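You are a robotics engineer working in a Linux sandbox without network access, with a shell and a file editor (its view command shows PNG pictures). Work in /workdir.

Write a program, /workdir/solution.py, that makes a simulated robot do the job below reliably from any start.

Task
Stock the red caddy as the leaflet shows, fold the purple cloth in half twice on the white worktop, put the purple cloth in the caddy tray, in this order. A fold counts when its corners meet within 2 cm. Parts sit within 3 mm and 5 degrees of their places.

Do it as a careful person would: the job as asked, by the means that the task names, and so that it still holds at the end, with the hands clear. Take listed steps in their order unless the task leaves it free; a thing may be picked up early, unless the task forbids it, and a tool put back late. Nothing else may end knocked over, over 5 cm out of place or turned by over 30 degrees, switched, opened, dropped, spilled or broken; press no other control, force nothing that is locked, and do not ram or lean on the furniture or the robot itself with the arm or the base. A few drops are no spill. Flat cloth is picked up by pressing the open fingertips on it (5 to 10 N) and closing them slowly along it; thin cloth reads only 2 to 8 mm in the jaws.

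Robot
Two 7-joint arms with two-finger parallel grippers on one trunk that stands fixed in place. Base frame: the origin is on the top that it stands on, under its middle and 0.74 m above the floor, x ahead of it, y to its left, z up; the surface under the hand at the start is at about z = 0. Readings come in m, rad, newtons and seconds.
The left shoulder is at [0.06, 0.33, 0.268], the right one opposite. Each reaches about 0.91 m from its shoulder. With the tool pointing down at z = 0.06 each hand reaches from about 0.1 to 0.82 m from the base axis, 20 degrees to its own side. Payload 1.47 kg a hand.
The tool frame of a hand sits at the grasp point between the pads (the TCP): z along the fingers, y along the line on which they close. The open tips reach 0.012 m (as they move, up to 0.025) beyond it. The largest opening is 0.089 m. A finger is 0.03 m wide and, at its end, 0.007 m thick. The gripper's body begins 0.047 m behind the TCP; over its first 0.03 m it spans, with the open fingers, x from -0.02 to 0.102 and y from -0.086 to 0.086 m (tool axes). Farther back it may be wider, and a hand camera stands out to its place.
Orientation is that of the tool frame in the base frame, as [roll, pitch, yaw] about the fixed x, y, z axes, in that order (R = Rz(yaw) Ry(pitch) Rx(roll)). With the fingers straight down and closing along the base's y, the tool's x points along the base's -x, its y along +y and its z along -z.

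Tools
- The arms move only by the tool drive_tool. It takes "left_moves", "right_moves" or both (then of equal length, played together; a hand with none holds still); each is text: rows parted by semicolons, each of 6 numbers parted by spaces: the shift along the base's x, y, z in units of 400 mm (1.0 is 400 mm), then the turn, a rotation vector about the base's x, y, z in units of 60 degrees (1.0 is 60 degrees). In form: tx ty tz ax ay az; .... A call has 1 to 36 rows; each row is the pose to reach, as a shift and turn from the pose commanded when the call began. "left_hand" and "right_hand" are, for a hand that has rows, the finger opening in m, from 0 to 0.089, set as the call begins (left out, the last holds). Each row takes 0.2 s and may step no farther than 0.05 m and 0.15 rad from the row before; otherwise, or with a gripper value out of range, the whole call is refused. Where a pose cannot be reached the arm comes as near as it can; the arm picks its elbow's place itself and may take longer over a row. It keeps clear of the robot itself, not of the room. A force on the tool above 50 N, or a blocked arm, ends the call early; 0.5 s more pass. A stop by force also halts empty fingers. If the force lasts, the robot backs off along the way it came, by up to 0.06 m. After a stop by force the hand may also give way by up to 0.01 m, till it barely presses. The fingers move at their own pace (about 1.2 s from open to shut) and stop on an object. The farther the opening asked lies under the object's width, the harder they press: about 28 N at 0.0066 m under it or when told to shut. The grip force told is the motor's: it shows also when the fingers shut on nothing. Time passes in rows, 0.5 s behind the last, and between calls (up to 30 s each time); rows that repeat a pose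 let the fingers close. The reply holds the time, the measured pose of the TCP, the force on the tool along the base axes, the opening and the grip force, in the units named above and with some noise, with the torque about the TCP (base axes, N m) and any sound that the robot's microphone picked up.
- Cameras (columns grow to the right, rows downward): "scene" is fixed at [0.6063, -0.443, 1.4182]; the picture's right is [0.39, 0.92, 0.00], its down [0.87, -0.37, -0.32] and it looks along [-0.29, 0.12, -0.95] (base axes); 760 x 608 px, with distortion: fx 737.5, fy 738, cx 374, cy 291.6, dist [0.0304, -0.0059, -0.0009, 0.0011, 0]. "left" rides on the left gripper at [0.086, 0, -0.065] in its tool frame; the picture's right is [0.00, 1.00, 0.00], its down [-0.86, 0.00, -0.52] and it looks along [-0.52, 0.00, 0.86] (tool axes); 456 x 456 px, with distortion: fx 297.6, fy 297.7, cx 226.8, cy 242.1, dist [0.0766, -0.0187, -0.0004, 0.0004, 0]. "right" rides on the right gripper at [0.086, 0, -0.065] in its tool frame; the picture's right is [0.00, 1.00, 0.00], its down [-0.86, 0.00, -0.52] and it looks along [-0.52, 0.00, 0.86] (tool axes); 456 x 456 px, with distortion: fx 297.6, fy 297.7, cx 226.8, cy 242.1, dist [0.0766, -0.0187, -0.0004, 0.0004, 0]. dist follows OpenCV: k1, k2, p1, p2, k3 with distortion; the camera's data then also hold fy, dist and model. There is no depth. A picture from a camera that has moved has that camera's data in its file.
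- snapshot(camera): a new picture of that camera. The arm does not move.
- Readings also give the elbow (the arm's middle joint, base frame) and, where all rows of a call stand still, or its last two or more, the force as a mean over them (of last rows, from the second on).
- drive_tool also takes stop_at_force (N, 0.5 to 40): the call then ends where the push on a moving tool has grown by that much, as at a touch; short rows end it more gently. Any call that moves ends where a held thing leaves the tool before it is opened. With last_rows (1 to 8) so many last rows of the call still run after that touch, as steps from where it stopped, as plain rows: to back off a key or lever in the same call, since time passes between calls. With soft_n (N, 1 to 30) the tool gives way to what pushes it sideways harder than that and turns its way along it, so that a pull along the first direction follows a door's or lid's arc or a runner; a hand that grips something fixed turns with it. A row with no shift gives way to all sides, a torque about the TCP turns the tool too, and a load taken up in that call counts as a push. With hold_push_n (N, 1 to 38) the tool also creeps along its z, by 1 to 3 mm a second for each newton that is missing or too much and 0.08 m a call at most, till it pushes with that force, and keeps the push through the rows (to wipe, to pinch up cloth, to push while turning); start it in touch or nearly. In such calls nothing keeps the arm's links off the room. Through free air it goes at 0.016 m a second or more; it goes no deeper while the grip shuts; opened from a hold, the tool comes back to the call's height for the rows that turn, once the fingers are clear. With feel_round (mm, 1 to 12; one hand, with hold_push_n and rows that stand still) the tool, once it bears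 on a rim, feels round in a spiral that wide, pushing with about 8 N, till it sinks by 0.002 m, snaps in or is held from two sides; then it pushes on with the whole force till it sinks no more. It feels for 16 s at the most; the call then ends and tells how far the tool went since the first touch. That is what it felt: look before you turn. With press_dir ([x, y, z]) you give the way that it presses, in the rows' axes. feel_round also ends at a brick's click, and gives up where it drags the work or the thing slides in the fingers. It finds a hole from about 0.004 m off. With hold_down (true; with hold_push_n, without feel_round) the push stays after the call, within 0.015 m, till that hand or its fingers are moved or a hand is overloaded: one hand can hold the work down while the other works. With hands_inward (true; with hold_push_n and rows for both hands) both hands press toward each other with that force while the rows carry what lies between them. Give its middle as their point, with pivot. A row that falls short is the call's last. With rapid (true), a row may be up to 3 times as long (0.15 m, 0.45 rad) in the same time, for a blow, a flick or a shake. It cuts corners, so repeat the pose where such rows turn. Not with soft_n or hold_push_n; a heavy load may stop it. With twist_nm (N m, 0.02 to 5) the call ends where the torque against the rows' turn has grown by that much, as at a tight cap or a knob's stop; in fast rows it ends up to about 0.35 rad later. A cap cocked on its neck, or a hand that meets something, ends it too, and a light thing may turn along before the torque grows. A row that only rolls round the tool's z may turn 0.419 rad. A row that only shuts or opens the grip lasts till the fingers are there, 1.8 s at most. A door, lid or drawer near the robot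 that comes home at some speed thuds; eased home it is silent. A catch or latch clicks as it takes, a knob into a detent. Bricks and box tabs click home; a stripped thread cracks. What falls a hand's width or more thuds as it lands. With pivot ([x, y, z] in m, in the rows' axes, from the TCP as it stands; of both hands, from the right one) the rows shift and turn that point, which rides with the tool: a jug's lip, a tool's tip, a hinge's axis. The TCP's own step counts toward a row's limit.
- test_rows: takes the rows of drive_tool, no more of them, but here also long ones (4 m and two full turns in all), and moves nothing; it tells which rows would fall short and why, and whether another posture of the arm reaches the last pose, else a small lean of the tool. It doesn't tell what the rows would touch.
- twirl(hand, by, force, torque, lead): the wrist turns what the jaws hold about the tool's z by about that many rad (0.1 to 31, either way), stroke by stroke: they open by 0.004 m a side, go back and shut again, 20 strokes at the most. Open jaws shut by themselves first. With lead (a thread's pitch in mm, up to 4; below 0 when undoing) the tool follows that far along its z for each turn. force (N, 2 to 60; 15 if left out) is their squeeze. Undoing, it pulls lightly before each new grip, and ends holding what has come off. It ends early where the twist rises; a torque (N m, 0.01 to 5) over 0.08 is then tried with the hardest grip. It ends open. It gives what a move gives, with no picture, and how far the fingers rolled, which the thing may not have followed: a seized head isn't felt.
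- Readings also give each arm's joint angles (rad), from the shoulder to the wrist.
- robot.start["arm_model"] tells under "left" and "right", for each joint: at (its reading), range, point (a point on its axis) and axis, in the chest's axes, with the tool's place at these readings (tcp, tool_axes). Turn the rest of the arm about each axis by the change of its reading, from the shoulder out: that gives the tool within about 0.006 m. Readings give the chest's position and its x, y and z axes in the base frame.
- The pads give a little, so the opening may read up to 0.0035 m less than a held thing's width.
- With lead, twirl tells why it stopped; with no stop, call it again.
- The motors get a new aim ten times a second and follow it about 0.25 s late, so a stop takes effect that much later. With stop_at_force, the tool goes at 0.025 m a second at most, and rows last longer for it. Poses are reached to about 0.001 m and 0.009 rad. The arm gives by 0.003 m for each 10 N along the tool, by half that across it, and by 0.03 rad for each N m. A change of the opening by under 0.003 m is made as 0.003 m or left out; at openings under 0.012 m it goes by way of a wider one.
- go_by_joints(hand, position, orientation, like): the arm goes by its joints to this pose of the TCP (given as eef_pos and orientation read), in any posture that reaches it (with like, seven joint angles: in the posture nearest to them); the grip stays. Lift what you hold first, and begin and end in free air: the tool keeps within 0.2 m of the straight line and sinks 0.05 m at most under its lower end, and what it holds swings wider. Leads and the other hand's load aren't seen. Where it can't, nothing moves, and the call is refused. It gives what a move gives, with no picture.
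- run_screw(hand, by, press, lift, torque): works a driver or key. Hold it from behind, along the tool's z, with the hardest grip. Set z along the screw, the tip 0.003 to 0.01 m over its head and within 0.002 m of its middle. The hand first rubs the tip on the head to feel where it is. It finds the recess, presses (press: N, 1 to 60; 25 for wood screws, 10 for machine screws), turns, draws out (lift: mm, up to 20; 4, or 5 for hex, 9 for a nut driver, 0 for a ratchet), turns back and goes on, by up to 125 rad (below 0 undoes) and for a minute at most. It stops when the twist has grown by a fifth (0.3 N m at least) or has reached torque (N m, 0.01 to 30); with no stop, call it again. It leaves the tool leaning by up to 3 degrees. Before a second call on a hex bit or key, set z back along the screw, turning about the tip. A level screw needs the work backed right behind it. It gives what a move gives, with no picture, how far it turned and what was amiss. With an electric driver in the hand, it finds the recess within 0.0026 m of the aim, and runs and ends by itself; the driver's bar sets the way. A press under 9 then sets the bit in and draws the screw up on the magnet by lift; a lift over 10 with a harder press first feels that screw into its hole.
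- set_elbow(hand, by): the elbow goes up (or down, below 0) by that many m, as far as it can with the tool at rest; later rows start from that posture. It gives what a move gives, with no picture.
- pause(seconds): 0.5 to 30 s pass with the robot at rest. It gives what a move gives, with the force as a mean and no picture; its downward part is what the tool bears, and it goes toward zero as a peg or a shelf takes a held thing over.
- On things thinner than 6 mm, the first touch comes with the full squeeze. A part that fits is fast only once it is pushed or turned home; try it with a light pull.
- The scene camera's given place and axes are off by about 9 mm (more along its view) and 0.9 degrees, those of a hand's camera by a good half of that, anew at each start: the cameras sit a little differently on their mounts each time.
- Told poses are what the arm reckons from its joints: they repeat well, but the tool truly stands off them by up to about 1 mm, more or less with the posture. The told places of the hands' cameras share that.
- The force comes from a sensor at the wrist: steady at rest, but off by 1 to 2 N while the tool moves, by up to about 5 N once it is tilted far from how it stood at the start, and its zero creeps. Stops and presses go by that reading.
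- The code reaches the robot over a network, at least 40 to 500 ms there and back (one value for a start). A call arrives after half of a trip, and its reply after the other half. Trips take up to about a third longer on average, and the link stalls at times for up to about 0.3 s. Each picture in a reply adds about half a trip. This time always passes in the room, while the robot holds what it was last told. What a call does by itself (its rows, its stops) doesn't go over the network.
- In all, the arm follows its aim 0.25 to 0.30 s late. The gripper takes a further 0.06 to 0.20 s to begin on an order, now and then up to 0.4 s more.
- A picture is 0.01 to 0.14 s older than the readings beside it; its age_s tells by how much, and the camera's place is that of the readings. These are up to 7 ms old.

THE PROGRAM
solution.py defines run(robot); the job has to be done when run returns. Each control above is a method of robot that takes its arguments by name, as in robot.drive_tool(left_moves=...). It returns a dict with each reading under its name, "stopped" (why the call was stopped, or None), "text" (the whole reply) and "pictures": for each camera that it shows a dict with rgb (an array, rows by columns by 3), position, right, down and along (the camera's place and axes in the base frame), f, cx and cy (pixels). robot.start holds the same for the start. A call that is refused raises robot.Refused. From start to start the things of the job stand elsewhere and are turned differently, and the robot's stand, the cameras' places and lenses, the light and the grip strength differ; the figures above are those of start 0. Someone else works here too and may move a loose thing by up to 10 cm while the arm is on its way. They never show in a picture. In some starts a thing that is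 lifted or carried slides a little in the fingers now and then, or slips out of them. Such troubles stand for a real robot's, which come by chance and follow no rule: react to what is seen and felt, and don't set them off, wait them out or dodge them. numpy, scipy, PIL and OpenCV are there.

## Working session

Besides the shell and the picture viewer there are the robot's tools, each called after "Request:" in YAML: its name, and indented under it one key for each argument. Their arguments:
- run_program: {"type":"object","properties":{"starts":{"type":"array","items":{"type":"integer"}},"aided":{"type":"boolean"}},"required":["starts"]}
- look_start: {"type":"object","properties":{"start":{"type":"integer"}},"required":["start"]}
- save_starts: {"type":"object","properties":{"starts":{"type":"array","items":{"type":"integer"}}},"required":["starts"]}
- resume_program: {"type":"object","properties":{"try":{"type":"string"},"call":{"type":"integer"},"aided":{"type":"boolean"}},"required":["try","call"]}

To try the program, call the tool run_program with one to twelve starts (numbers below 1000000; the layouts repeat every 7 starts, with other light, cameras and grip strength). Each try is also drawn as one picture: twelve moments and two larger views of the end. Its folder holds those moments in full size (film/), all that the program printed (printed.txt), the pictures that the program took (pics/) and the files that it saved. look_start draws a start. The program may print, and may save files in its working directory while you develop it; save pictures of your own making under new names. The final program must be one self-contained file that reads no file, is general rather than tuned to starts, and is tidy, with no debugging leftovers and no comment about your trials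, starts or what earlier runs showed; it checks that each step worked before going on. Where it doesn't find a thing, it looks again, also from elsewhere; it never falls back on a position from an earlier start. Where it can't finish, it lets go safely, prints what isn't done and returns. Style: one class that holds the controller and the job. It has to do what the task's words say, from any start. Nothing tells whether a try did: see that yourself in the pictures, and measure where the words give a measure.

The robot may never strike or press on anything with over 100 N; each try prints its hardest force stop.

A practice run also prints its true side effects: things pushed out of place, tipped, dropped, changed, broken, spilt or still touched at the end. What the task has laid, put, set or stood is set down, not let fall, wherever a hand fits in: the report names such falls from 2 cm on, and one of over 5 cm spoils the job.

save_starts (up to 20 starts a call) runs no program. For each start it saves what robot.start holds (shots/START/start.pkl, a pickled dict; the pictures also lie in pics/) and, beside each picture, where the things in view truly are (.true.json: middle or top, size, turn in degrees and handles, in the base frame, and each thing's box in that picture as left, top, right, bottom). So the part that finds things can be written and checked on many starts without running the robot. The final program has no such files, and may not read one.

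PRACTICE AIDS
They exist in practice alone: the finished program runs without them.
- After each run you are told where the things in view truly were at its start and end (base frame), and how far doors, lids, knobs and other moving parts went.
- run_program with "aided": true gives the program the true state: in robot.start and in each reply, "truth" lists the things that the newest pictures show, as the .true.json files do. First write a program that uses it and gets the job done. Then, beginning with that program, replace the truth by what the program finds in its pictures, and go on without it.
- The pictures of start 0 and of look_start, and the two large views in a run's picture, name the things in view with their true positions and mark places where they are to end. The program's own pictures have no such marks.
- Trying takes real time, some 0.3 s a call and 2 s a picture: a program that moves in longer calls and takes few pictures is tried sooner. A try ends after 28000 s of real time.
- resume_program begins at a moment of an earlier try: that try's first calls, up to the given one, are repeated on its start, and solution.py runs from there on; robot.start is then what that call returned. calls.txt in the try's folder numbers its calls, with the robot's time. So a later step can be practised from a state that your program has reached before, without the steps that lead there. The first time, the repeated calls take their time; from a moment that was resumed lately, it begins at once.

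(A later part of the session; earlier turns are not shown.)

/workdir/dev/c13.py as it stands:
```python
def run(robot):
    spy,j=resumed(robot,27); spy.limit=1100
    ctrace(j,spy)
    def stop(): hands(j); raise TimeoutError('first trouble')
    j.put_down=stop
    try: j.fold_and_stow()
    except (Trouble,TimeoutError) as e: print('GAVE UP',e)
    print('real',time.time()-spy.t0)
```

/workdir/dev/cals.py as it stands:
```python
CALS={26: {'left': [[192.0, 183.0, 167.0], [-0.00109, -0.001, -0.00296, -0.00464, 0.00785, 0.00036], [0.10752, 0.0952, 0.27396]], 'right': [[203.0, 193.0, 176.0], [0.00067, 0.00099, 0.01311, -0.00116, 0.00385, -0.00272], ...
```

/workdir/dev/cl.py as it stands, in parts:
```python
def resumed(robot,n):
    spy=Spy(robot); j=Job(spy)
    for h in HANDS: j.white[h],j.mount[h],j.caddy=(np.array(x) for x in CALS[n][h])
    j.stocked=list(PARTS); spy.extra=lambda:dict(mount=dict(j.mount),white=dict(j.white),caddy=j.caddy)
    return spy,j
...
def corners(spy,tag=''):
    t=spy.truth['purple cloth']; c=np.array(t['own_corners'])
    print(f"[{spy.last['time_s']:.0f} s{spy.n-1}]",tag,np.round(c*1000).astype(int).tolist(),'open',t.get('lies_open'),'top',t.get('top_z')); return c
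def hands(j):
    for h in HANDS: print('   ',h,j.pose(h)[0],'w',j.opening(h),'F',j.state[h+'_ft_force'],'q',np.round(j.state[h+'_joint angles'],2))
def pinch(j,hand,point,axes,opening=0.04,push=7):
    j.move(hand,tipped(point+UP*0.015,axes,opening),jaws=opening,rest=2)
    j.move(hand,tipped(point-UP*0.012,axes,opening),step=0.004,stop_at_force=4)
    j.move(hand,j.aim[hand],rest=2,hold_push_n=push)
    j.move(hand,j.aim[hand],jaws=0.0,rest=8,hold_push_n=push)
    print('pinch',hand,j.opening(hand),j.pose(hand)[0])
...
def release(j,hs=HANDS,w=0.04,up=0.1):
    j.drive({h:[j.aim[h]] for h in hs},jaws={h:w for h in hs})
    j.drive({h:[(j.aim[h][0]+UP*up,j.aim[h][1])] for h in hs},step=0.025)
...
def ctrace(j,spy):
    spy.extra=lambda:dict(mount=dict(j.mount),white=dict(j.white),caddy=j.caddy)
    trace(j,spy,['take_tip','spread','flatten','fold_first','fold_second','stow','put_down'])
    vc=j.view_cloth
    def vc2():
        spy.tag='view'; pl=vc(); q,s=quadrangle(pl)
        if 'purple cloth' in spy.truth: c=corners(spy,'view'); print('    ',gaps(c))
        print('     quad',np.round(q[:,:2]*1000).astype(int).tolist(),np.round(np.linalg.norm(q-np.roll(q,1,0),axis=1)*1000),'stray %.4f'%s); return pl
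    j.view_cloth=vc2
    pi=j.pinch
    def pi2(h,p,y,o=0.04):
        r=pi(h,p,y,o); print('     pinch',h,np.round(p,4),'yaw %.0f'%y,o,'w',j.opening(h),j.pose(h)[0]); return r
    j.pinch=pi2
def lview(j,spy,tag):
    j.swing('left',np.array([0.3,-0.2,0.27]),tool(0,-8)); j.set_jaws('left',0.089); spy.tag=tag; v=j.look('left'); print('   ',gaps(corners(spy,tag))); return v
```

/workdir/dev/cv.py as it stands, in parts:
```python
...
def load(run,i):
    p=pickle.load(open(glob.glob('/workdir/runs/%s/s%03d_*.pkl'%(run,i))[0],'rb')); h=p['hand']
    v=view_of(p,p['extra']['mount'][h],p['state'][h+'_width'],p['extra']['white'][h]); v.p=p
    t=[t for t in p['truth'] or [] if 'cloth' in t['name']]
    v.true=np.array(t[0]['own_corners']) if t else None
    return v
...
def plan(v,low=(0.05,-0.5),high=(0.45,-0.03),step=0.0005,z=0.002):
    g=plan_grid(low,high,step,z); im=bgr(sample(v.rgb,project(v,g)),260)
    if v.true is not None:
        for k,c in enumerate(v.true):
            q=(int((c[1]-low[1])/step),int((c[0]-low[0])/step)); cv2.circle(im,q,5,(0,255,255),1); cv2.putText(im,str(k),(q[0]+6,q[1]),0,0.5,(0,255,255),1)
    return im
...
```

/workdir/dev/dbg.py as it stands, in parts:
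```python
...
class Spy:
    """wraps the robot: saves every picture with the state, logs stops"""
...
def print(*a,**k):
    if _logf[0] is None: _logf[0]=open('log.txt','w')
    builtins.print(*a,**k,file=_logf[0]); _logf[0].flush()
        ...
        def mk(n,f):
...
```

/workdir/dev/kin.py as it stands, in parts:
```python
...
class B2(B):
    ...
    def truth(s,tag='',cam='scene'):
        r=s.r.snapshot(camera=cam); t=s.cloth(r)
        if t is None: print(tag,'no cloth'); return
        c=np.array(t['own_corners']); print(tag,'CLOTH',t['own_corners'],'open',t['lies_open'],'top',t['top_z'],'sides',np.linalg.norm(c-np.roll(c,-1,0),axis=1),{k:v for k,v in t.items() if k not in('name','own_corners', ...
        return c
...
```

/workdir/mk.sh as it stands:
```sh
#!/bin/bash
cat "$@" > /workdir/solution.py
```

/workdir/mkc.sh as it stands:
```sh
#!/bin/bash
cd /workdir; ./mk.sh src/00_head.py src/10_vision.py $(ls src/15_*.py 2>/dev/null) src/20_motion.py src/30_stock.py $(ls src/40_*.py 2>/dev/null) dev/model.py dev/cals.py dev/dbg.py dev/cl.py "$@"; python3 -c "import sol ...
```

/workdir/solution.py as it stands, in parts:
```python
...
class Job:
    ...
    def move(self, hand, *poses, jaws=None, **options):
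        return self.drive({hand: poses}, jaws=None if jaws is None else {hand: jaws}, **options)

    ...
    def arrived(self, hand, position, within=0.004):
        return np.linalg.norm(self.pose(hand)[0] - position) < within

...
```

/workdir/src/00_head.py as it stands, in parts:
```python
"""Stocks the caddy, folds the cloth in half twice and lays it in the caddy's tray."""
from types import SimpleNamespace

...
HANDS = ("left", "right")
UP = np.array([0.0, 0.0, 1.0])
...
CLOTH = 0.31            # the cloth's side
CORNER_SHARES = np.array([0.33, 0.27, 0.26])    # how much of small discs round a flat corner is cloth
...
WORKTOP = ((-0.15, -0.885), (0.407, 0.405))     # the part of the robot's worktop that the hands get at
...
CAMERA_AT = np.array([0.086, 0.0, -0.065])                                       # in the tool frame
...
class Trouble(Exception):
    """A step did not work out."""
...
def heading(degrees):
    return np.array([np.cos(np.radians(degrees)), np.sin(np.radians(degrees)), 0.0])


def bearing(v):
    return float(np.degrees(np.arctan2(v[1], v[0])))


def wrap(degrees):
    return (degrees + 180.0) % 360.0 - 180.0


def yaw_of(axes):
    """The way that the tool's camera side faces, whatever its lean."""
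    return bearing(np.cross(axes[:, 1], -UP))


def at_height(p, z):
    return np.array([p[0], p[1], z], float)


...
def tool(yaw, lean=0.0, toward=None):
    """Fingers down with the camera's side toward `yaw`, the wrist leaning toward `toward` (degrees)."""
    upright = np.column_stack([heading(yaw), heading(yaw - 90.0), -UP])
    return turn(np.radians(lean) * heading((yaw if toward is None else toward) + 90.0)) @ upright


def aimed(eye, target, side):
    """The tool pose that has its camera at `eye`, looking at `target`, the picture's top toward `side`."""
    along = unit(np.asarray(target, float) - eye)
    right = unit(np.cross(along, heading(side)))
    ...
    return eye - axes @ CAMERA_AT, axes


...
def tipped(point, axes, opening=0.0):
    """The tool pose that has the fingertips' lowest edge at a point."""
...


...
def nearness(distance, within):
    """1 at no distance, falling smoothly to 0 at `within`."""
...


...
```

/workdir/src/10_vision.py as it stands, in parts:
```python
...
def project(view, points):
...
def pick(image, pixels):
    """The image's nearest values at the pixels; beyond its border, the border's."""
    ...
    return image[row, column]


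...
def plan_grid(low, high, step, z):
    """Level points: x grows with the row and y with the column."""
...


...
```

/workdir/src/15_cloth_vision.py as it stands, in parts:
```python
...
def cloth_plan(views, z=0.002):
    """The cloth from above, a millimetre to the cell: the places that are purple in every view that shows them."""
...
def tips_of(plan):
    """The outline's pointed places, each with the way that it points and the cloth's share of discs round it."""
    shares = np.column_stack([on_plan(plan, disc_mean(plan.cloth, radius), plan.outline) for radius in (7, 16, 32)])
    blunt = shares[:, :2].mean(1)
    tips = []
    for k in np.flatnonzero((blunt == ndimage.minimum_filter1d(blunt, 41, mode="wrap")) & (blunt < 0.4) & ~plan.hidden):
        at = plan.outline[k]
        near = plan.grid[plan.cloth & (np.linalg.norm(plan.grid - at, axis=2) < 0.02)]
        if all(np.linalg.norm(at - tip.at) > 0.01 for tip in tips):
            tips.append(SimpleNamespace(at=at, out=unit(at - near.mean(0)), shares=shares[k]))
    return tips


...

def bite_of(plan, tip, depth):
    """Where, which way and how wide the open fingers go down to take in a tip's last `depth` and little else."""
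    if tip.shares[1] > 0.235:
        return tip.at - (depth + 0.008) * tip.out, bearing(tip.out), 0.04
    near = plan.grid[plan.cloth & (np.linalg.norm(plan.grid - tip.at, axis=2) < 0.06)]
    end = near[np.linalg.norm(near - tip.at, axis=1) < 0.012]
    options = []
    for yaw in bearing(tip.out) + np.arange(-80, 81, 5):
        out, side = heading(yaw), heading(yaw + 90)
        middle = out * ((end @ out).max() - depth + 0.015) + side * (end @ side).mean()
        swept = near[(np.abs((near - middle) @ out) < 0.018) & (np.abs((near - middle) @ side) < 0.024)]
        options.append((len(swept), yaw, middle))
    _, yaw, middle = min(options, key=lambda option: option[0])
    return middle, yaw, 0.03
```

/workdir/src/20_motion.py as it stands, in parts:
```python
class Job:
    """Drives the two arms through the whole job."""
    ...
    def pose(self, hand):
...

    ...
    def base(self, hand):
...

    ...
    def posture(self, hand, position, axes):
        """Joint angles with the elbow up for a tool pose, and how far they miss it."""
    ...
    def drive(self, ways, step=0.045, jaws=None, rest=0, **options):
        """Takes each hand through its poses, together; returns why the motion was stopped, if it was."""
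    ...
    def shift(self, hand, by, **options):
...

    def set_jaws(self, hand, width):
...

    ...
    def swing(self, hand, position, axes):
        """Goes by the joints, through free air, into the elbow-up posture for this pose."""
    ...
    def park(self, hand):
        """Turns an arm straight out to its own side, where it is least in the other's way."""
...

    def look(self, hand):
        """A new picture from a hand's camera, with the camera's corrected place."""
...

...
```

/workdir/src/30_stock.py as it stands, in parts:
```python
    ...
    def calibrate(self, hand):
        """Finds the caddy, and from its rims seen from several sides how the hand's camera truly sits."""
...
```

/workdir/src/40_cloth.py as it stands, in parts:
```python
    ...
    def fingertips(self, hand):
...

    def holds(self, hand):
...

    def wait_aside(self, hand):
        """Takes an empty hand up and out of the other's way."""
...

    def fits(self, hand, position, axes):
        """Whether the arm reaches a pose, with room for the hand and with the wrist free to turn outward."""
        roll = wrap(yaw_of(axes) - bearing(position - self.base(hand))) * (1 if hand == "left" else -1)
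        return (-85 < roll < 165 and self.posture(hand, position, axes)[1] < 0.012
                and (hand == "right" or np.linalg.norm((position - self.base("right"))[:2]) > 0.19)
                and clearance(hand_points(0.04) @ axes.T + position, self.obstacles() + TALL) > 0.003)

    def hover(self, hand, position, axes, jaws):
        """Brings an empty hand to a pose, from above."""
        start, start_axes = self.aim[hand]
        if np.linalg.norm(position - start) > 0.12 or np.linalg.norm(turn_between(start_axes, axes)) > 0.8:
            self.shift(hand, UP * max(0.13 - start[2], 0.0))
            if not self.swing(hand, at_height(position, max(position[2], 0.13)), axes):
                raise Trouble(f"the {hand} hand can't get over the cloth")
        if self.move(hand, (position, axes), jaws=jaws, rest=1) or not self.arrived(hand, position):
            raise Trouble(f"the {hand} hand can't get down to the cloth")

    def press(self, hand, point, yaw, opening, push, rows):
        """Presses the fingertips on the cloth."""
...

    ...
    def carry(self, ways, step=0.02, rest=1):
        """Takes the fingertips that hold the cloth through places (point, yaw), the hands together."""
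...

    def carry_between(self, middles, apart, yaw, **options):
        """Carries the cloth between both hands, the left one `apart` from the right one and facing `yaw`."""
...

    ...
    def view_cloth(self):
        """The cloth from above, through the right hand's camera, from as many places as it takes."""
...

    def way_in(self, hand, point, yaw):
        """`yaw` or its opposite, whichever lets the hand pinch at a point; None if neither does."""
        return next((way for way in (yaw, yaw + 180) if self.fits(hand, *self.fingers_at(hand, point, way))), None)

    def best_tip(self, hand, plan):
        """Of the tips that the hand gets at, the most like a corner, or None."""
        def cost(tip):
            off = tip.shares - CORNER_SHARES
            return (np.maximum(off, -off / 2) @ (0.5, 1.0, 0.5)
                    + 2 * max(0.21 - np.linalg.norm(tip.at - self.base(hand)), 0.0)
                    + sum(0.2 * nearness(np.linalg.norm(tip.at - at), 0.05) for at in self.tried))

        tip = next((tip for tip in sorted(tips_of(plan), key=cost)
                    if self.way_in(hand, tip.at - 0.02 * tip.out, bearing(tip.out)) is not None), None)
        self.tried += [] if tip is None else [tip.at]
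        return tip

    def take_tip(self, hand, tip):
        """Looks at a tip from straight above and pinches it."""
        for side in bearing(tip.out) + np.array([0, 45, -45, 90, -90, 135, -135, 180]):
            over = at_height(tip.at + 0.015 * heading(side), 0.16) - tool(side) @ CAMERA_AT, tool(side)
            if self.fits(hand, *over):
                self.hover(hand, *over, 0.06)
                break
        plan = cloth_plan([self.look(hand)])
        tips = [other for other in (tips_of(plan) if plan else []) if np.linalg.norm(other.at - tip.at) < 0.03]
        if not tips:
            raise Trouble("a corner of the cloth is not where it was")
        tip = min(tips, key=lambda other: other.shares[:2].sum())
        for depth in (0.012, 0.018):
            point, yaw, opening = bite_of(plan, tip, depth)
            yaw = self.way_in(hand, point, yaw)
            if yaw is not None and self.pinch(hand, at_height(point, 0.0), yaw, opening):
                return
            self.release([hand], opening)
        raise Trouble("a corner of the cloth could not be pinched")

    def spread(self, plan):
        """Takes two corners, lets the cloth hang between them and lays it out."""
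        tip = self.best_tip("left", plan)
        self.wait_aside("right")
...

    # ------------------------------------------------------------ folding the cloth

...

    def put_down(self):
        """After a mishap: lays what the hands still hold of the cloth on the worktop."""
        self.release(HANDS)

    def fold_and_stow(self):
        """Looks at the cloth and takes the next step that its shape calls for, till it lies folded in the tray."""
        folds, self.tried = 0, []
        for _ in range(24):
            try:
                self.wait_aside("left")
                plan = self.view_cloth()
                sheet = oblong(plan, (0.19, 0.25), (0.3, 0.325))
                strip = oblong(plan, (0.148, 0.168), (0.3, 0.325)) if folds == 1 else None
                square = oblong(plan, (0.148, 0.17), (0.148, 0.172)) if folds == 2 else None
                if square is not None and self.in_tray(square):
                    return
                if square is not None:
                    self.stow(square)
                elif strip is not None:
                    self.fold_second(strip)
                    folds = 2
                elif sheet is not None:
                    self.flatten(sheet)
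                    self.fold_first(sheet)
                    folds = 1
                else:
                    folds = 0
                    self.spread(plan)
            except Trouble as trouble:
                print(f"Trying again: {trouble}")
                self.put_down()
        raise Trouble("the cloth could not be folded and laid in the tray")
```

View /workdir/v/a.png

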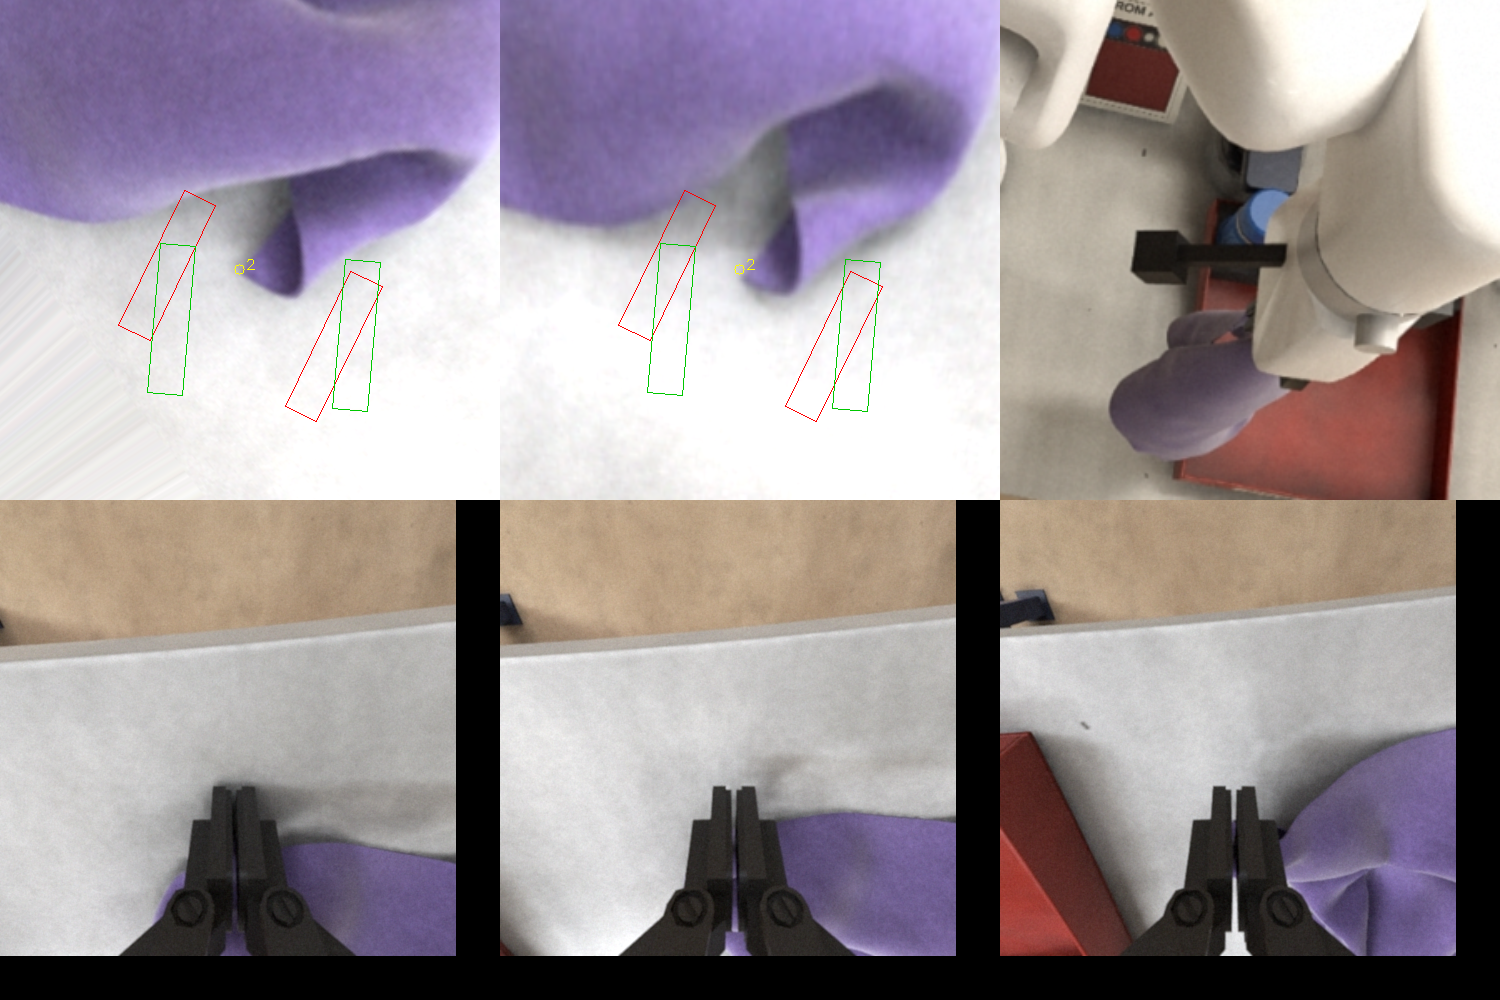

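```bash
cd /workdir; python3 - <<'E'
s=open('src/15_cloth_vision.py').read()
a=s.index('def bite_of')
s=s[:a]+'''def bite_of(plan, tip, depth):
    """Where, which way and how wide the open fingers go down to take in a tip: a narrow one by its last `depth`."""
    if tip.shares[1] > 0.24:
        return tip.at - (depth + 0.011) * tip.out, bearing(tip.out), 0.04
    near = plan.grid[plan.cloth & (np.linalg.norm(plan.grid - tip.at, axis=2) < 0.06)]
    off = np.linalg.norm(near - tip.at, axis=1)
    end, rest = near[off < 0.012], near[off > 0.018]
    options = []
    for yaw in bearing(tip.out) + np.arange(-90, 91, 5):
        out, side = heading(yaw), heading(yaw + 90)
        middle = out * ((end @ out).max() - depth + 0.015) + side * (end @ side).mean()
        beyond = np.maximum(np.abs((rest - middle) @ np.column_stack([out, side])) - (0.015, 0.022), 0.0)
        options.append((nearness(np.linalg.norm(beyond, axis=1), 0.016).sum() + abs(yaw - bearing(tip.out)) / 5, yaw, middle))
    _, yaw, middle = min(options, key=lambda option: option[0])
    return middle, yaw, 0.03


def purple_share(views, points):
    """How many of the points that the views show are cloth in them."""
    pixels = [project(view, points) for view in views]
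    shown = sum(pick(view.free, at).sum() for view, at in zip(views, pixels))
    return sum(pick(view.free & view.masks["purple"], at).sum() for view, at in zip(views, pixels)) / max(shown, 1)
'''
s=s.replace(' & (blunt < 0.4) & ~plan.hidden)',' & ~plan.hidden)')
open('src/15_cloth_vision.py','w').write(s)
E
cat > /tmp/a.py <<'E'
exec(open('/workdir/dev/cv.py').read())
for run,i in (('038_start27',1),('022_start27',1),('037_start27',0)):
    v=load(run,i); pl=cloth_plan([v]); t=min(tips_of(pl),key=lambda t:np.linalg.norm(t.at-(0.335,-0.24,0))); print(t.shares, bite_of(pl,t,0.009),bite_of(pl,t,0.014))
vs=[load('038_start27',i) for i in (4,5)]
for x in (0.2,0.22,0.24,0.26):
    pts=plan_grid((x,-0.3),(x+0.01,-0.14),0.005,0.002); print(x,purple_share(vs,pts),[pick(v.free,project(v,pts)).mean() for v in vs])
E
python3 /tmp/a.py
```

```text
[0.302  0.2196 0.3066] (array([ 0.3444, -0.2368,  0.    ]), np.float64(-10.839616693732019), 0.03) (array([ 0.3395, -0.2359,  0.    ]), np.float64(-10.839616693732019), 0.03)
[0.2819 0.1982 0.2724] (array([ 0.3441, -0.2375,  0.    ]), np.float64(-14.863253031100562), 0.03) (array([ 0.339 , -0.2373,  0.    ]), np.float64(-24.863253031100562), 0.03)
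[0.3221 0.2133 0.2973] (array([ 0.3416, -0.2382,  0.    ]), np.float64(-16.55947191910586), 0.03) (array([ 0.3367, -0.2374,  0.    ]), np.float64(-21.55947191910586), 0.03)
0.2 0.9947916666666666 [np.float64(1.0), np.float64(1.0)]
0.22 1.0 [np.float64(1.0), np.float64(1.0)]
0.24 0.984375 [np.float64(1.0), np.float64(1.0)]
0.26 0.9875776397515528 [np.float64(0.8958333333333334), np.float64(0.78125)]
```

```bash
cd /workdir; python3 - <<'E'
s=open('src/40_cloth.py').read()
a=s.index('    def way_in'); b=s.index('    # ------------------------------------------------------------ folding the cloth')
s=s[:a]+'''    def way_in(self, hand, point, yaw):
        """`yaw` or its opposite, whichever lets the hand pinch upright at a point; None if neither does."""
        ways = (yaw, yaw + 180) if point[0] < WORKTOP[1][0] - 0.02 else ()
        return next((way for way in ways if self.fits(hand, *tipped(point, tool(way)))), None)

    def best_tip(self, plan, hands):
        """Of the tips that these hands get at, the most like a corner next to the held one: (hand, tip)."""
        def cost(hand, tip):
            off = tip.shares - CORNER_SHARES
            total = np.maximum(off, -off / 2) @ (0.5, 1.0, 0.5) + 0.03 * (hand == "right")
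            if self.holds("left"):
                apart = np.linalg.norm(tip.at - self.fingertips("left"))
                total += np.interp(apart, (0.15, 0.16, 0.22, 0.305, 0.33), (9, 0.1, 0, 0, 0.5))
            return total + sum(0.1 * nearness(np.linalg.norm(tip.at - at), 0.02) for at in self.tried)

        for hand, tip in sorted(product(hands, tips_of(plan)), key=lambda option: cost(*option)):
            if cost(hand, tip) < 2 and self.way_in(hand, tip.at - 0.02 * tip.out, bearing(tip.out)) is not None:
                self.tried.append(tip.at)
                return hand, tip
        raise Trouble("no hand gets at the cloth's outline")

    def take_tip(self, hand, at, out):
        """Looks at a tip from straight above and pinches it; returns how far the tool is turned from the tip's way."""
        for side in bearing(out) + np.array([0, 45, -45, 90, -90, 135, -135, 180]):
            over = at_height(at + 0.015 * heading(side), 0.16) - tool(side) @ CAMERA_AT, tool(side)
            if self.fits(hand, *over):
                self.hover(hand, *over, 0.06)
                break
        plan = cloth_plan([self.look(hand)])
        tips = [tip for tip in (tips_of(plan) if plan else []) if np.linalg.norm(tip.at - at) < 0.035]
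        if not tips:
            raise Trouble("the cloth is not where it was")
        tip = min(tips, key=lambda tip: tip.shares[:2].sum() + 3 * np.linalg.norm(tip.at - at))
        for depth in (0.009, 0.014):
            point, yaw, opening = bite_of(plan, tip, depth)
            way = self.way_in(hand, point, yaw)
            if way is not None and self.pinch(hand, at_height(point, 0.0), way, opening):
                return way - yaw
            self.release([hand], opening)
        raise Trouble("the cloth could not be pinched")

    def raised(self, hand, by):
        return self.fingertips(hand) + UP * by, yaw_of(self.aim[hand][1])

    def lay_alone(self, hand, turned=0.0):
        """Lets the cloth hang from one hand and lays it along the worktop, the held part where the left gets at it."""
        if hand == "left":
            way = [((0.31, -0.14, 0.42), 10), ((0.29, -0.12, 0.42), 10), ((0.3, -0.3, 0.12), 10), ((0.3, -0.33, 0.01), 10)]
        else:
            way = [((0.31, -0.3, 0.46), -20), ((0.31, -0.6, 0.46), -turned / 4)] + [
                ((0.32, y, z), 90 - turned) for y, z in ((-0.55, 0.4), (-0.42, 0.26), (-0.26, 0.1), (-0.12, 0.008))]
        self.carry({hand: [self.raised(hand, max(0.2 - self.fingertips(hand)[2], 0.0))] + way[:2]}, 0.03, rest=4)
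        self.carry({hand: way[2:]}, 0.02)
        self.release([hand])

    def stretch(self):
        """Lifts the cloth in both hands and draws them apart till it is taut; returns their distance."""
        apart = min(np.linalg.norm(self.fingertips("left") - self.fingertips("right")), 0.24)
        self.carry({hand: [self.raised(hand, 0.05)] for hand in HANDS}, rest=0)
        self.carry_between([(0.3, -0.1 - apart / 2, 0.34)], apart * heading(90), 90, step=0.025, rest=3)
        self.shift("right", -heading(90) * (0.43 - apart), step=0.005, stop_at_force=2.5)
        return np.linalg.norm(self.fingertips("left") - self.fingertips("right"))

    def lay_out(self, span):
        """Lays the hanging cloth down toward the worktop's edge; if it hangs by one side, on over the edge."""
        apart = heading(90) * (span - 0.008)
        y = -0.083 - apart[1] / 2
        self.carry_between([(0.3, y, 0.33), (0.18, y, 0.33)], apart, 90, step=0.03, rest=6)
        self.carry_between([(0.185, y, 0.28), (0.25, y, 0.21), (0.33, y, 0.12)], apart, 90, step=0.018)
        far_end = plan_grid((0.215, y - 0.11), (0.23, y + 0.11), 0.005, 0.002)
        whole = abs(span - (CLOTH - 0.022)) < 0.02 and purple_share([self.look(hand) for hand in HANDS], far_end) > 0.9
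        self.carry_between([(0.41, y, 0.045), (0.475, y, 0.01)] if whole else [(0.385, y, 0.03)], apart, 90, rest=2)
        return whole

    def spread(self, plan):
        """Gets two neighbouring corners into the hands and lays the cloth out flat by them."""
        hand, tip = self.best_tip(plan, HANDS)
        at, out = tip.at, tip.out
        if hand == "right":
            self.lay_alone("right", self.take_tip("right", at, out))
            at, out = at_height(self.fingertips("right") + 0.015 * heading(90), 0.0), heading(90)
        self.wait_aside("right")
        self.take_tip("left", at, out)
        self.carry({"left": [self.raised("left", 0.03), ((0.35, -0.12, 0.05), 10)]}, 0.015)
        for _ in range(2):
            tip = self.best_tip(self.view_cloth(), ["right"])[1]
            self.take_tip("right", tip.at, tip.out)
            if self.lay_out(self.stretch()) or self.opening("left") > self.opening("right") + 0.001:
                break
            self.release(["right"])
        self.release(HANDS)

'''+s[b:]
a=s.index('    def put_down'); b=s.index('    def fold_and_stow')
s=s[:a]+'''    def put_down(self):
        """After a mishap: lays what the hands still hold of the cloth on the worktop."""
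        self.drive({hand: [self.aim[hand]] for hand in HANDS}, rest=3)
        lifting = [hand for hand in HANDS if self.holds(hand) and self.fingertips(hand)[2] > 0.02]
        for hand in HANDS:
            if hand not in lifting[-1:]:
                self.release([hand])
                self.wait_aside(hand)
        for hand in lifting[-1:]:
            try:
                self.lay_alone(hand)
            except Trouble:
                self.release([hand])

'''+s[b:]
s=s.replace('''        roll = wrap(yaw_of(axes) - bearing(position - self.base(hand))) * (1 if hand == "left" else -1)
        return (-85 < roll < 165 and self.posture(hand, position, axes)[1] < 0.012''','''        roll = wrap(yaw_of(axes) - bearing(position - self.base(hand))) * (1 if hand == "left" else -1)
        return (-85 < roll < 165 and self.posture(hand, position, axes)[1] < 0.015''')
open('src/40_cloth.py','w').write(s)
s=open('src/00_head.py').read()
s=s.replace("from types import","from itertools import product\nfrom types import")
open('src/00_head.py','w').write(s)
s=open('dev/cl.py').read()
s=s.replace("['take_tip','spread',","['take_tip','stretch','lay_out','lay_alone','spread',")
s+='''    bt=j.best_tip
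    def bt2(pl,hs):
        h,t=bt(pl,hs); c=np.array(spy.truth['purple cloth']['own_corners']) if 'purple cloth' in spy.truth else np.zeros((4,3)); d=np.linalg.norm((c-t.at)[:,:2],axis=1)
        print('     tip',h,t.at[:2],'@%.0f'%bearing(t.out),(t.shares*100).astype(int),'corner %d at %.0f mm'%(d.argmin(),d.min()*1000)); return h,t
    j.best_tip=bt2
'''
open('dev/cl.py','w').write(s)
E
./mkc.sh dev/c13.py
```

```text
(no output)
```

Request:
resume_program:
  try: "011_start27"
  call: 100
  aided: true

```text
start 27: the program ran to its end; ended at 494 s after 154 calls; force stops 0; side effects: none; picture: runs/041_start27/film.png
truly, at the start (base frame, m): cleaner can middle [0.228, -0.463, 0.067], turned 131.0 degrees; dye can middle [0.075, -0.676, 0.067], turned 136.0 degrees; developer can middle [0.033, -0.518, 0.067], turned 167.0 degrees; pocket lamp middle [0.115, -0.518, 0.052], turned 96.0 degrees; marking crayon middle [0.355, -0.521, 0.043], turned 116.0 degrees; purple cloth middle [0.227, -0.266, 0.019], its own corners [[0.198, -0.319, 0.001], [0.143, -0.22, 0.001], [0.334, -0.242, 0.001], [0.223, -0.389, 0.002]], 28% lying open; white worktop top [0.044, -0.24, 0.0], turned 90.0 degrees; caddy tray top [0.254, 0.095, 0.004], turned 90.0 degrees; clipboard middle [-0.148, -0.73, 0.009], turned 94.0 degrees; red caddy middle [0.217, 0.095, 0.021], turned 90.0 degrees
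truly, at the end (base frame, m): cleaner can middle [0.107, -0.003, 0.071], turned 179.0 degrees; dye can middle [0.108, 0.058, 0.071], turned -62.0 degrees; developer can middle [0.108, 0.157, 0.071], turned -50.0 degrees; pocket lamp middle [0.108, 0.108, 0.056], turned -100.0 degrees; marking crayon middle [0.107, 0.204, 0.047], turned 67.0 degrees; purple cloth middle [0.379, -0.199, -0.033], its own corners [[0.408, -0.231, -0.186], [0.386, -0.367, 0.001], [0.2, -0.15, 0.001], [0.447, -0.094, -0.044]], 49% lying open; white worktop top [0.044, -0.24, 0.0], turned 90.0 degrees; caddy tray top [0.254, 0.095, 0.004], turned 90.0 degrees
```

```bash
cd /workdir; cut -c1-200 runs/041_start27/log.txt | head -70
```

```text
[190 s0] view [[198, -319, 1], [143, -220, 1], [334, -242, 1], [223, -389, 2]] open 0.28 top 0.061
     01:113 02:156 03:74 12:192 13:187 23:184
     quad [[156, -312], [302, -417], [328, -191], [121, -204]] [114. 179. 227. 208.] stray 0.0244
     pinch left [ 0.3441 -0.237   0.    ] yaw -12 0.03 w 0.0045 [ 0.345  -0.2387  0.0277]
[213 s1] take_tip left -> 0.0000
[220 s2] view [[177, -318, 1], [139, -231, 1], [327, -144, 11], [365, -356, 2]] open 0.44 top 0.062
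     01:95 02:230 03:192 12:207 13:258 23:216
     quad [[127, -205], [159, -319], [382, -367], [337, -80]] [244. 118. 228. 290.] stray 0.0301
     pinch right [ 0.3503 -0.3414  0.    ] yaw -47 0.04 w 0.0027 [ 0.352  -0.3415  0.0261]
[236 s3] take_tip right -> 0.0000
[243 s3] stretch  -> 0.2473
[252 s3] lay_out  -> False
[259 s4] view [[207, -304, 2], [161, -144, 16], [366, -124, 1], [408, -332, 1]] open 0.56 top 0.04
     01:167 02:240 03:203 12:207 13:311 23:212
     quad [[166, -309], [421, -335], [406, -95], [165, -87]] [221. 257. 240. 241.] stray 0.0121
     pinch right [ 0.1809 -0.1422  0.    ] yaw 5 0.04 w 0.0027 [ 0.1822 -0.1393  0.0284]
[278 s5] take_tip right -> 180.0000
[285 s5] stretch  -> 0.2124
[294 s5] lay_out  -> False
[301 s5] spread view -> None
[309 s6] view [[175, -272, 7], [441, -303, 25], [351, -113, 2], [210, -40, 10]] open 0.59 top 0.043
     01:268 02:237 03:235 12:211 13:350 23:159
     quad [[190, -298], [447, -322], [387, -44], [204, -35]] [264. 257. 284. 183.] stray 0.0213
     pinch left [ 0.3866 -0.1007  0.    ] yaw 23 0.04 w 0.0048 [ 0.3873 -0.1027  0.0278]
[328 s7] take_tip left -> 0.0000
[333 s8] view [[191, -298, 4], [454, -272, -40], [318, -113, 62], [220, -40, 20]] open 0.54 top 0.068
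     01:268 02:232 03:260 12:233 13:335 23:129
     quad [[191, -318], [443, -287], [412, -186], [212, -41]] [277. 255. 106. 247.] stray 0.0225
     pinch right [ 0.2794 -0.2851  0.    ] yaw -86 0.04 w 0.0033 [ 0.2817 -0.2842  0.0274]
[347 s9] take_tip right -> 0.0000
[355 s9] stretch  -> 0.2478
[365 s9] lay_out  -> False
[368 s9] spread view -> None
[376 s10] view [[326, -334, 11], [334, -238, 1], [375, -122, 26], [263, -149, 11]] open 0.29 top 0.043
     01:97 02:218 03:195 12:126 13:114 23:116
     quad [[278, -144], [343, -357], [392, -320], [433, -6]] [207. 223.  62. 316.] stray 0.0249
     pinch left [ 0.2836 -0.1531  0.    ] yaw 348 0.04 w 0.0027 [ 0.2846 -0.1551  0.0262]
[401 s11] take_tip left -> 180.0000
[407 s12] view [[279, -315, 9], [336, -230, 1], [395, -123, 22], [329, -122, 58]] open 0.29 top 0.058
     01:103 02:225 03:205 12:124 13:122 23:75
     quad [[249, -337], [401, -318], [482, 477], [399, -37]] [335. 153. 800. 521.] stray 0.0177
     pinch right [ 0.2952 -0.3161  0.    ] yaw -127 0.04 w 0.0039 [ 0.2977 -0.3158  0.0266]
[424 s13] take_tip right -> 0.0000
[431 s13] stretch  -> 0.2122
[440 s13] lay_out  -> False
[448 s14] view [[359, -263, 34], [228, -302, 1], [158, -40, 3], [383, -102, 39]] open 0.56 top 0.046
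     01:141 02:302 03:163 12:271 13:256 23:236
     quad [[159, -35], [197, -313], [423, -250], [405, -58]] [247. 280. 235. 193.] stray 0.0298
     pinch right [ 0.3701 -0.2559  0.    ] yaw -139 0.04 w 0.006 [ 0.3717 -0.2559  0.0285]
[465 s15] take_tip right -> 0.0000
[472 s15] stretch  -> 0.1826
[482 s15] lay_out  -> False
[488 s15] spread view -> None
GAVE UP dev limit
real 1100.8064692020416
```

```bash
cd /workdir; sed -n 101,120p runs/041_start27/calls.txt | cut -c1-60 | tr '\n' ';'; cat > dev/c15.py <<'E'
def run(robot):
    spy,j=resumed(robot,27); spy.limit=900
    ctrace(j,spy); hands(j)
    at=np.array([0.335,-0.238,0.012])
    print(j.swing('right',*aimed(at+(0.05,-0.15,0.07),at,-70))); j.set_jaws('right',0.089)
    def see(t): spy.tag=t; j.look('right'); corners(spy,t); print(j.opening('left'),j.pose('left')[0])
    see('before')
    j.press('left',np.array([0.3441,-0.237,0]),-12,0.03,7,2); see('pressed')
    for w in (0.02,0.012,0.0):
        j.shift('left',np.zeros(3),jaws=w,rest=2 if w else 5,hold_push_n=7); see('w%s'%w)
    j.shift('left',UP*0.015); see('up'); j.shift('left',UP*0.025); see('up'); j.shift('left',(0.01,0.03,0.02)); see('up')
    print('real',time.time()-spy.t0)
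E
./mkc.sh dev/c15.py
```

```text
101 184.4 s drive_tool;102 187.7 s go_by_joints;103 188.6 s drive_tool;104 190.0 s go_by_joints;105 190.2 s snapshot;106 191.5 s drive_tool;107 194.1 s go_by_joints;108 195.8 s drive_tool;109 198.9 s go_by_joints;110 200.8 s drive_tool;111 201.1 s snapshot;112 203.4 s drive_tool;113 205.1 s drive_tool;114 206.4 s drive_tool;115 213.1 s drive_tool;116 216.5 s drive_tool;117 217.4 s drive_tool;118 219.9 s go_by_joints;119 220.1 s snapshot;120 221.4 s drive_tool;
```

Request:
resume_program:
  try: "041_start27"
  call: 111
  aided: true

```text
start 27: the program ran to its end; ended at 223 s after 19 calls; force stops 0; side effects: wiping cloth is still touched; picture: runs/042_start27/film.png
truly, at the start (base frame, m): cleaner can middle [0.228, -0.463, 0.067], turned 131.0 degrees; dye can middle [0.075, -0.676, 0.067], turned 136.0 degrees; developer can middle [0.033, -0.518, 0.067], turned 167.0 degrees; pocket lamp middle [0.115, -0.518, 0.052], turned 96.0 degrees; marking crayon middle [0.355, -0.521, 0.043], turned 116.0 degrees; purple cloth middle [0.227, -0.266, 0.019], its own corners [[0.198, -0.319, 0.001], [0.143, -0.22, 0.001], [0.334, -0.242, 0.001], [0.223, -0.389, 0.002]], 28% lying open; white worktop top [0.044, -0.24, 0.0], turned 90.0 degrees; caddy tray top [0.254, 0.095, 0.004], turned 90.0 degrees; clipboard middle [-0.148, -0.73, 0.009], turned 94.0 degrees; red caddy middle [0.217, 0.095, 0.021], turned 90.0 degrees
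truly, at the end (base frame, m): cleaner can middle [0.107, -0.003, 0.071], turned 179.0 degrees; dye can middle [0.108, 0.058, 0.071], turned -62.0 degrees; developer can middle [0.108, 0.157, 0.071], turned -50.0 degrees; pocket lamp middle [0.108, 0.108, 0.056], turned -100.0 degrees; marking crayon middle [0.107, 0.204, 0.047], turned 67.0 degrees; purple cloth middle [0.24, -0.251, 0.023], its own corners [[0.186, -0.317, 0.001], [0.139, -0.232, 0.001], [0.339, -0.215, 0.04], [0.269, -0.404, 0.002]], 34% lying open; white worktop top [0.044, -0.24, 0.0], turned 90.0 degrees; caddy tray top [0.254, 0.095, 0.004], turned 90.0 degrees; red caddy middle [0.217, 0.095, 0.021], turned 90.0 degrees
```

```bash
cd /workdir; cut -c1-200 runs/042_start27/log.txt | head -70; cat > dev/crop.py <<'E'
import sys,glob,pickle,numpy as np,cv2
# crop.py cols x0 y0 x1 y1 scale run:i...
cols=int(sys.argv[1]); x0,y0,x1,y1=map(int,sys.argv[2:6]); sc=float(sys.argv[6]); ims=[]
for a in sys.argv[7:]:
    r,i=a.split(':'); p=pickle.load(open(glob.glob('/workdir/runs/%s/s%03d_*.pkl'%(r,int(i)))[0],'rb')); im=np.ascontiguousarray(np.array(p['rgb'])[y0:y1,x0:x1,::-1])
    im=cv2.convertScaleAbs(cv2.resize(im,None,fx=sc,fy=sc,interpolation=cv2.INTER_CUBIC),alpha=1.3); cv2.putText(im,'%s %s'%(i,p['tag']),(3,12),0,0.45,(0,255,255),1); ims.append(im)
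h,w=ims[0].shape[:2]; o=np.zeros((h*((len(ims)-1)//cols+1),w*cols,3),np.uint8)
for k,i in enumerate(ims): o[k//cols*h:k//cols*h+h,k%cols*w:k%cols*w+w]=i
cv2.imwrite('/workdir/v/a.png',o)
E
python3 dev/crop.py 4 110 90 330 310 1.8 042_start27:{0..7}
```

```text
    left [ 0.2919 -0.1835  0.0953] w 0.06 F [0.0, 0.2, -0.3] q [ 1.1   0.46  0.04  1.82 -0.02  0.86  0.2 ]
    right [ 0.3011 -0.6741  0.3002] w 0.0885 F [0.1, -0.4, -0.3] q [-0.93 -0.2  -0.02  2.05 -0.    1.29  0.01]
True
[205 s0] before [[198, -319, 1], [143, -220, 1], [334, -242, 1], [223, -389, 2]] open 0.28 top 0.061
0.06 [ 0.2921 -0.1835  0.0953]
[211 s1] pressed [[196, -318, 1], [143, -220, 1], [326, -261, 0], [223, -389, 2]] open 0.29 top 0.063
0.0303 [ 0.3448 -0.2381  0.0275]
[213 s2] w0.02 [[196, -318, 1], [143, -220, 1], [327, -258, 0], [223, -389, 2]] open 0.29 top 0.063
0.018 [ 0.3444 -0.2396  0.028 ]
[215 s3] w0.012 [[196, -318, 1], [142, -220, 1], [329, -254, 0], [223, -389, 2]] open 0.29 top 0.062
0.0108 [ 0.3443 -0.2398  0.028 ]
[218 s4] w0.0 [[194, -318, 1], [141, -222, 1], [332, -253, 1], [223, -389, 2]] open 0.3 top 0.062
0.0027 [ 0.3454 -0.238   0.0279]
[220 s5] up [[194, -318, 1], [141, -222, 1], [332, -249, 1], [223, -390, 2]] open 0.29 top 0.062
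0.0027 [ 0.3451 -0.2362  0.0379]
[221 s6] up [[189, -317, 1], [142, -229, 1], [330, -245, 21], [223, -390, 2]] open 0.3 top 0.056
0.0027 [ 0.3444 -0.2354  0.0619]
[223 s7] up [[186, -317, 1], [139, -232, 1], [339, -214, 40], [269, -404, 2]] open 0.34 top 0.075
0.0027 [ 0.3545 -0.206   0.0832]
real 63.74552369117737
```

View /workdir/v/a.png

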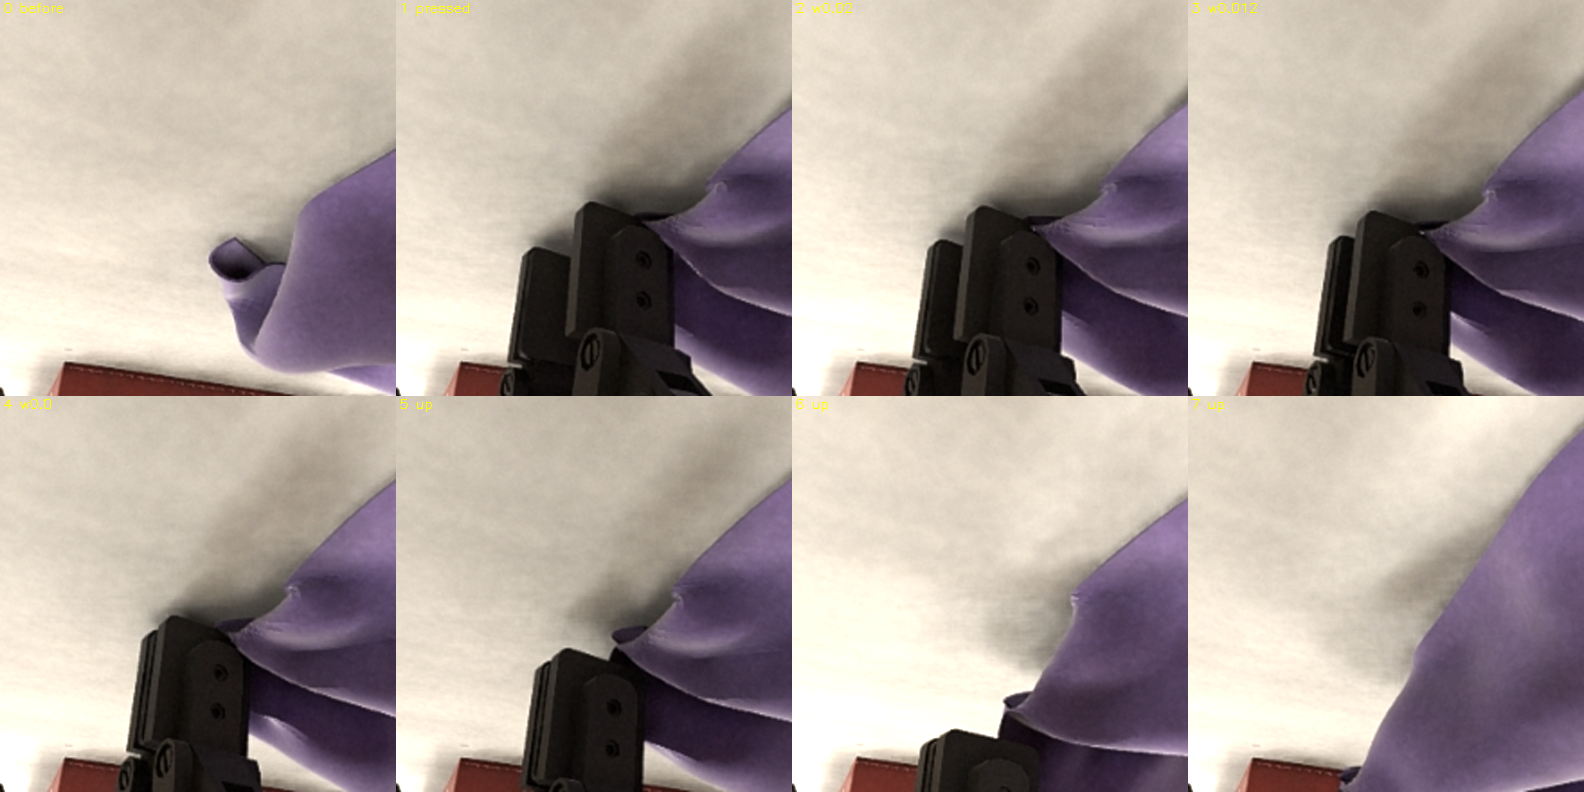

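```bash
cd /workdir; python3 - <<'E'
s=open('src/40_cloth.py').read()
s=s.replace('''        if self.move(hand, (position, axes), jaws=jaws, rest=1) or not self.arrived(hand, position):
''','''        above = at_height(position, max(position[2], self.aim[hand][0][2])), axes
        if self.move(hand, above, above, (position, axes), jaws=jaws, step=0.035, rest=1) \\
                or not self.arrived(hand, position):
''')
open('src/40_cloth.py','w').write(s)
s=open('dev/cl.py').read()
s=s.replace("""    j.pinch=pi2
    bt""","""    j.pinch=pi2
    bt""")
open('dev/cl.py','w').write(s)
E
tail -22 dev/cl.py | head -3; grep -n "best_tip" dev/cl.py; ./mkc.sh dev/c13.py; grep -n "def bt2" -B3 -A4 solution.py
```

```text
    off=np.array(off)
    return j.drive({'left':[tipped(np.array(p)+off,RL) for p in pts],'right':[tipped(np.array(p)-off,RR) for p in pts]},**k)
def ctrace(j,spy):
79:    bt=j.best_tip
83:    j.best_tip=bt2
1692-def lview(j,spy,tag):
1693-    j.swing('left',np.array([0.3,-0.2,0.27]),tool(0,-8)); j.set_jaws('left',0.089); spy.tag=tag; v=j.look('left'); print('   ',gaps(corners(spy,tag))); return v
1694-    bt=j.best_tip
1695:    def bt2(pl,hs):
1696-        h,t=bt(pl,hs); c=np.array(spy.truth['purple cloth']['own_corners']) if 'purple cloth' in spy.truth else np.zeros((4,3)); d=np.linalg.norm((c-t.at)[:,:2],axis=1)
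1697-        print('     tip',h,t.at[:2],'@%.0f'%bearing(t.out),(t.shares*100).astype(int),'corner %d at %.0f mm'%(d.argmin(),d.min()*1000)); return h,t
1698-    j.best_tip=bt2
1699-def run(robot):
```

```bash
cd /workdir; python3 - <<'E'
s=open('dev/cl.py').read()
a=s.index('def lview'); b=s.index('    bt=j.best_tip')
s=s[:a]+s[b:]+s[a:b]
open('dev/cl.py','w').write(s)
E
cat > src/90_run.py <<'E'

    # ------------------------------------------------------------ the job

    def prepare(self):
        for hand, other in zip(HANDS, HANDS[::-1]):
            self.park(other)
            self.calibrate(hand)

    def run(self):
        steps = [(self.prepare, "find the caddy"), (self.stock, "stock the caddy"),
                 (self.fold_and_stow, "fold the cloth twice and put it in the tray")]
        for done, (step, _) in enumerate(steps):
            try:
                step()
            except (Trouble, self.robot.Refused) as trouble:
                print(f"Giving up: {trouble}. Not done: {'; '.join(words for _, words in steps[done:])}.")
                return
        print("Done: the caddy is stocked, and the folded cloth lies in its tray.")


def run(robot):
    Job(robot).run()
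E
cat > dev/f1.py <<'E'
def run(robot):
    spy=Spy(robot); j=Job(spy); spy.limit=1700
    ctrace(j,spy)
    st=j.stock
    def st2(): st(); print('STOCKED',spy.last['time_s'],'real',time.time()-spy.t0,{h:[np.round(j.white[h],1).tolist(),np.round(j.mount[h],5).tolist(),np.round(j.caddy,5).tolist()] for h in HANDS})
    j.stock=st2
    try: j.run()
    except TimeoutError as e: print('GAVE UP',e)
    print('real',time.time()-spy.t0)
E
cat > mkf.sh <<'E'
#!/bin/bash
cd /workdir; ./mk.sh src/*.py dev/model.py dev/cals.py dev/dbg.py dev/cl.py "$@"; python3 -c "import solution"
E
chmod +x mkf.sh; ./mkf.sh dev/f1.py
```

```text
(no output)
```

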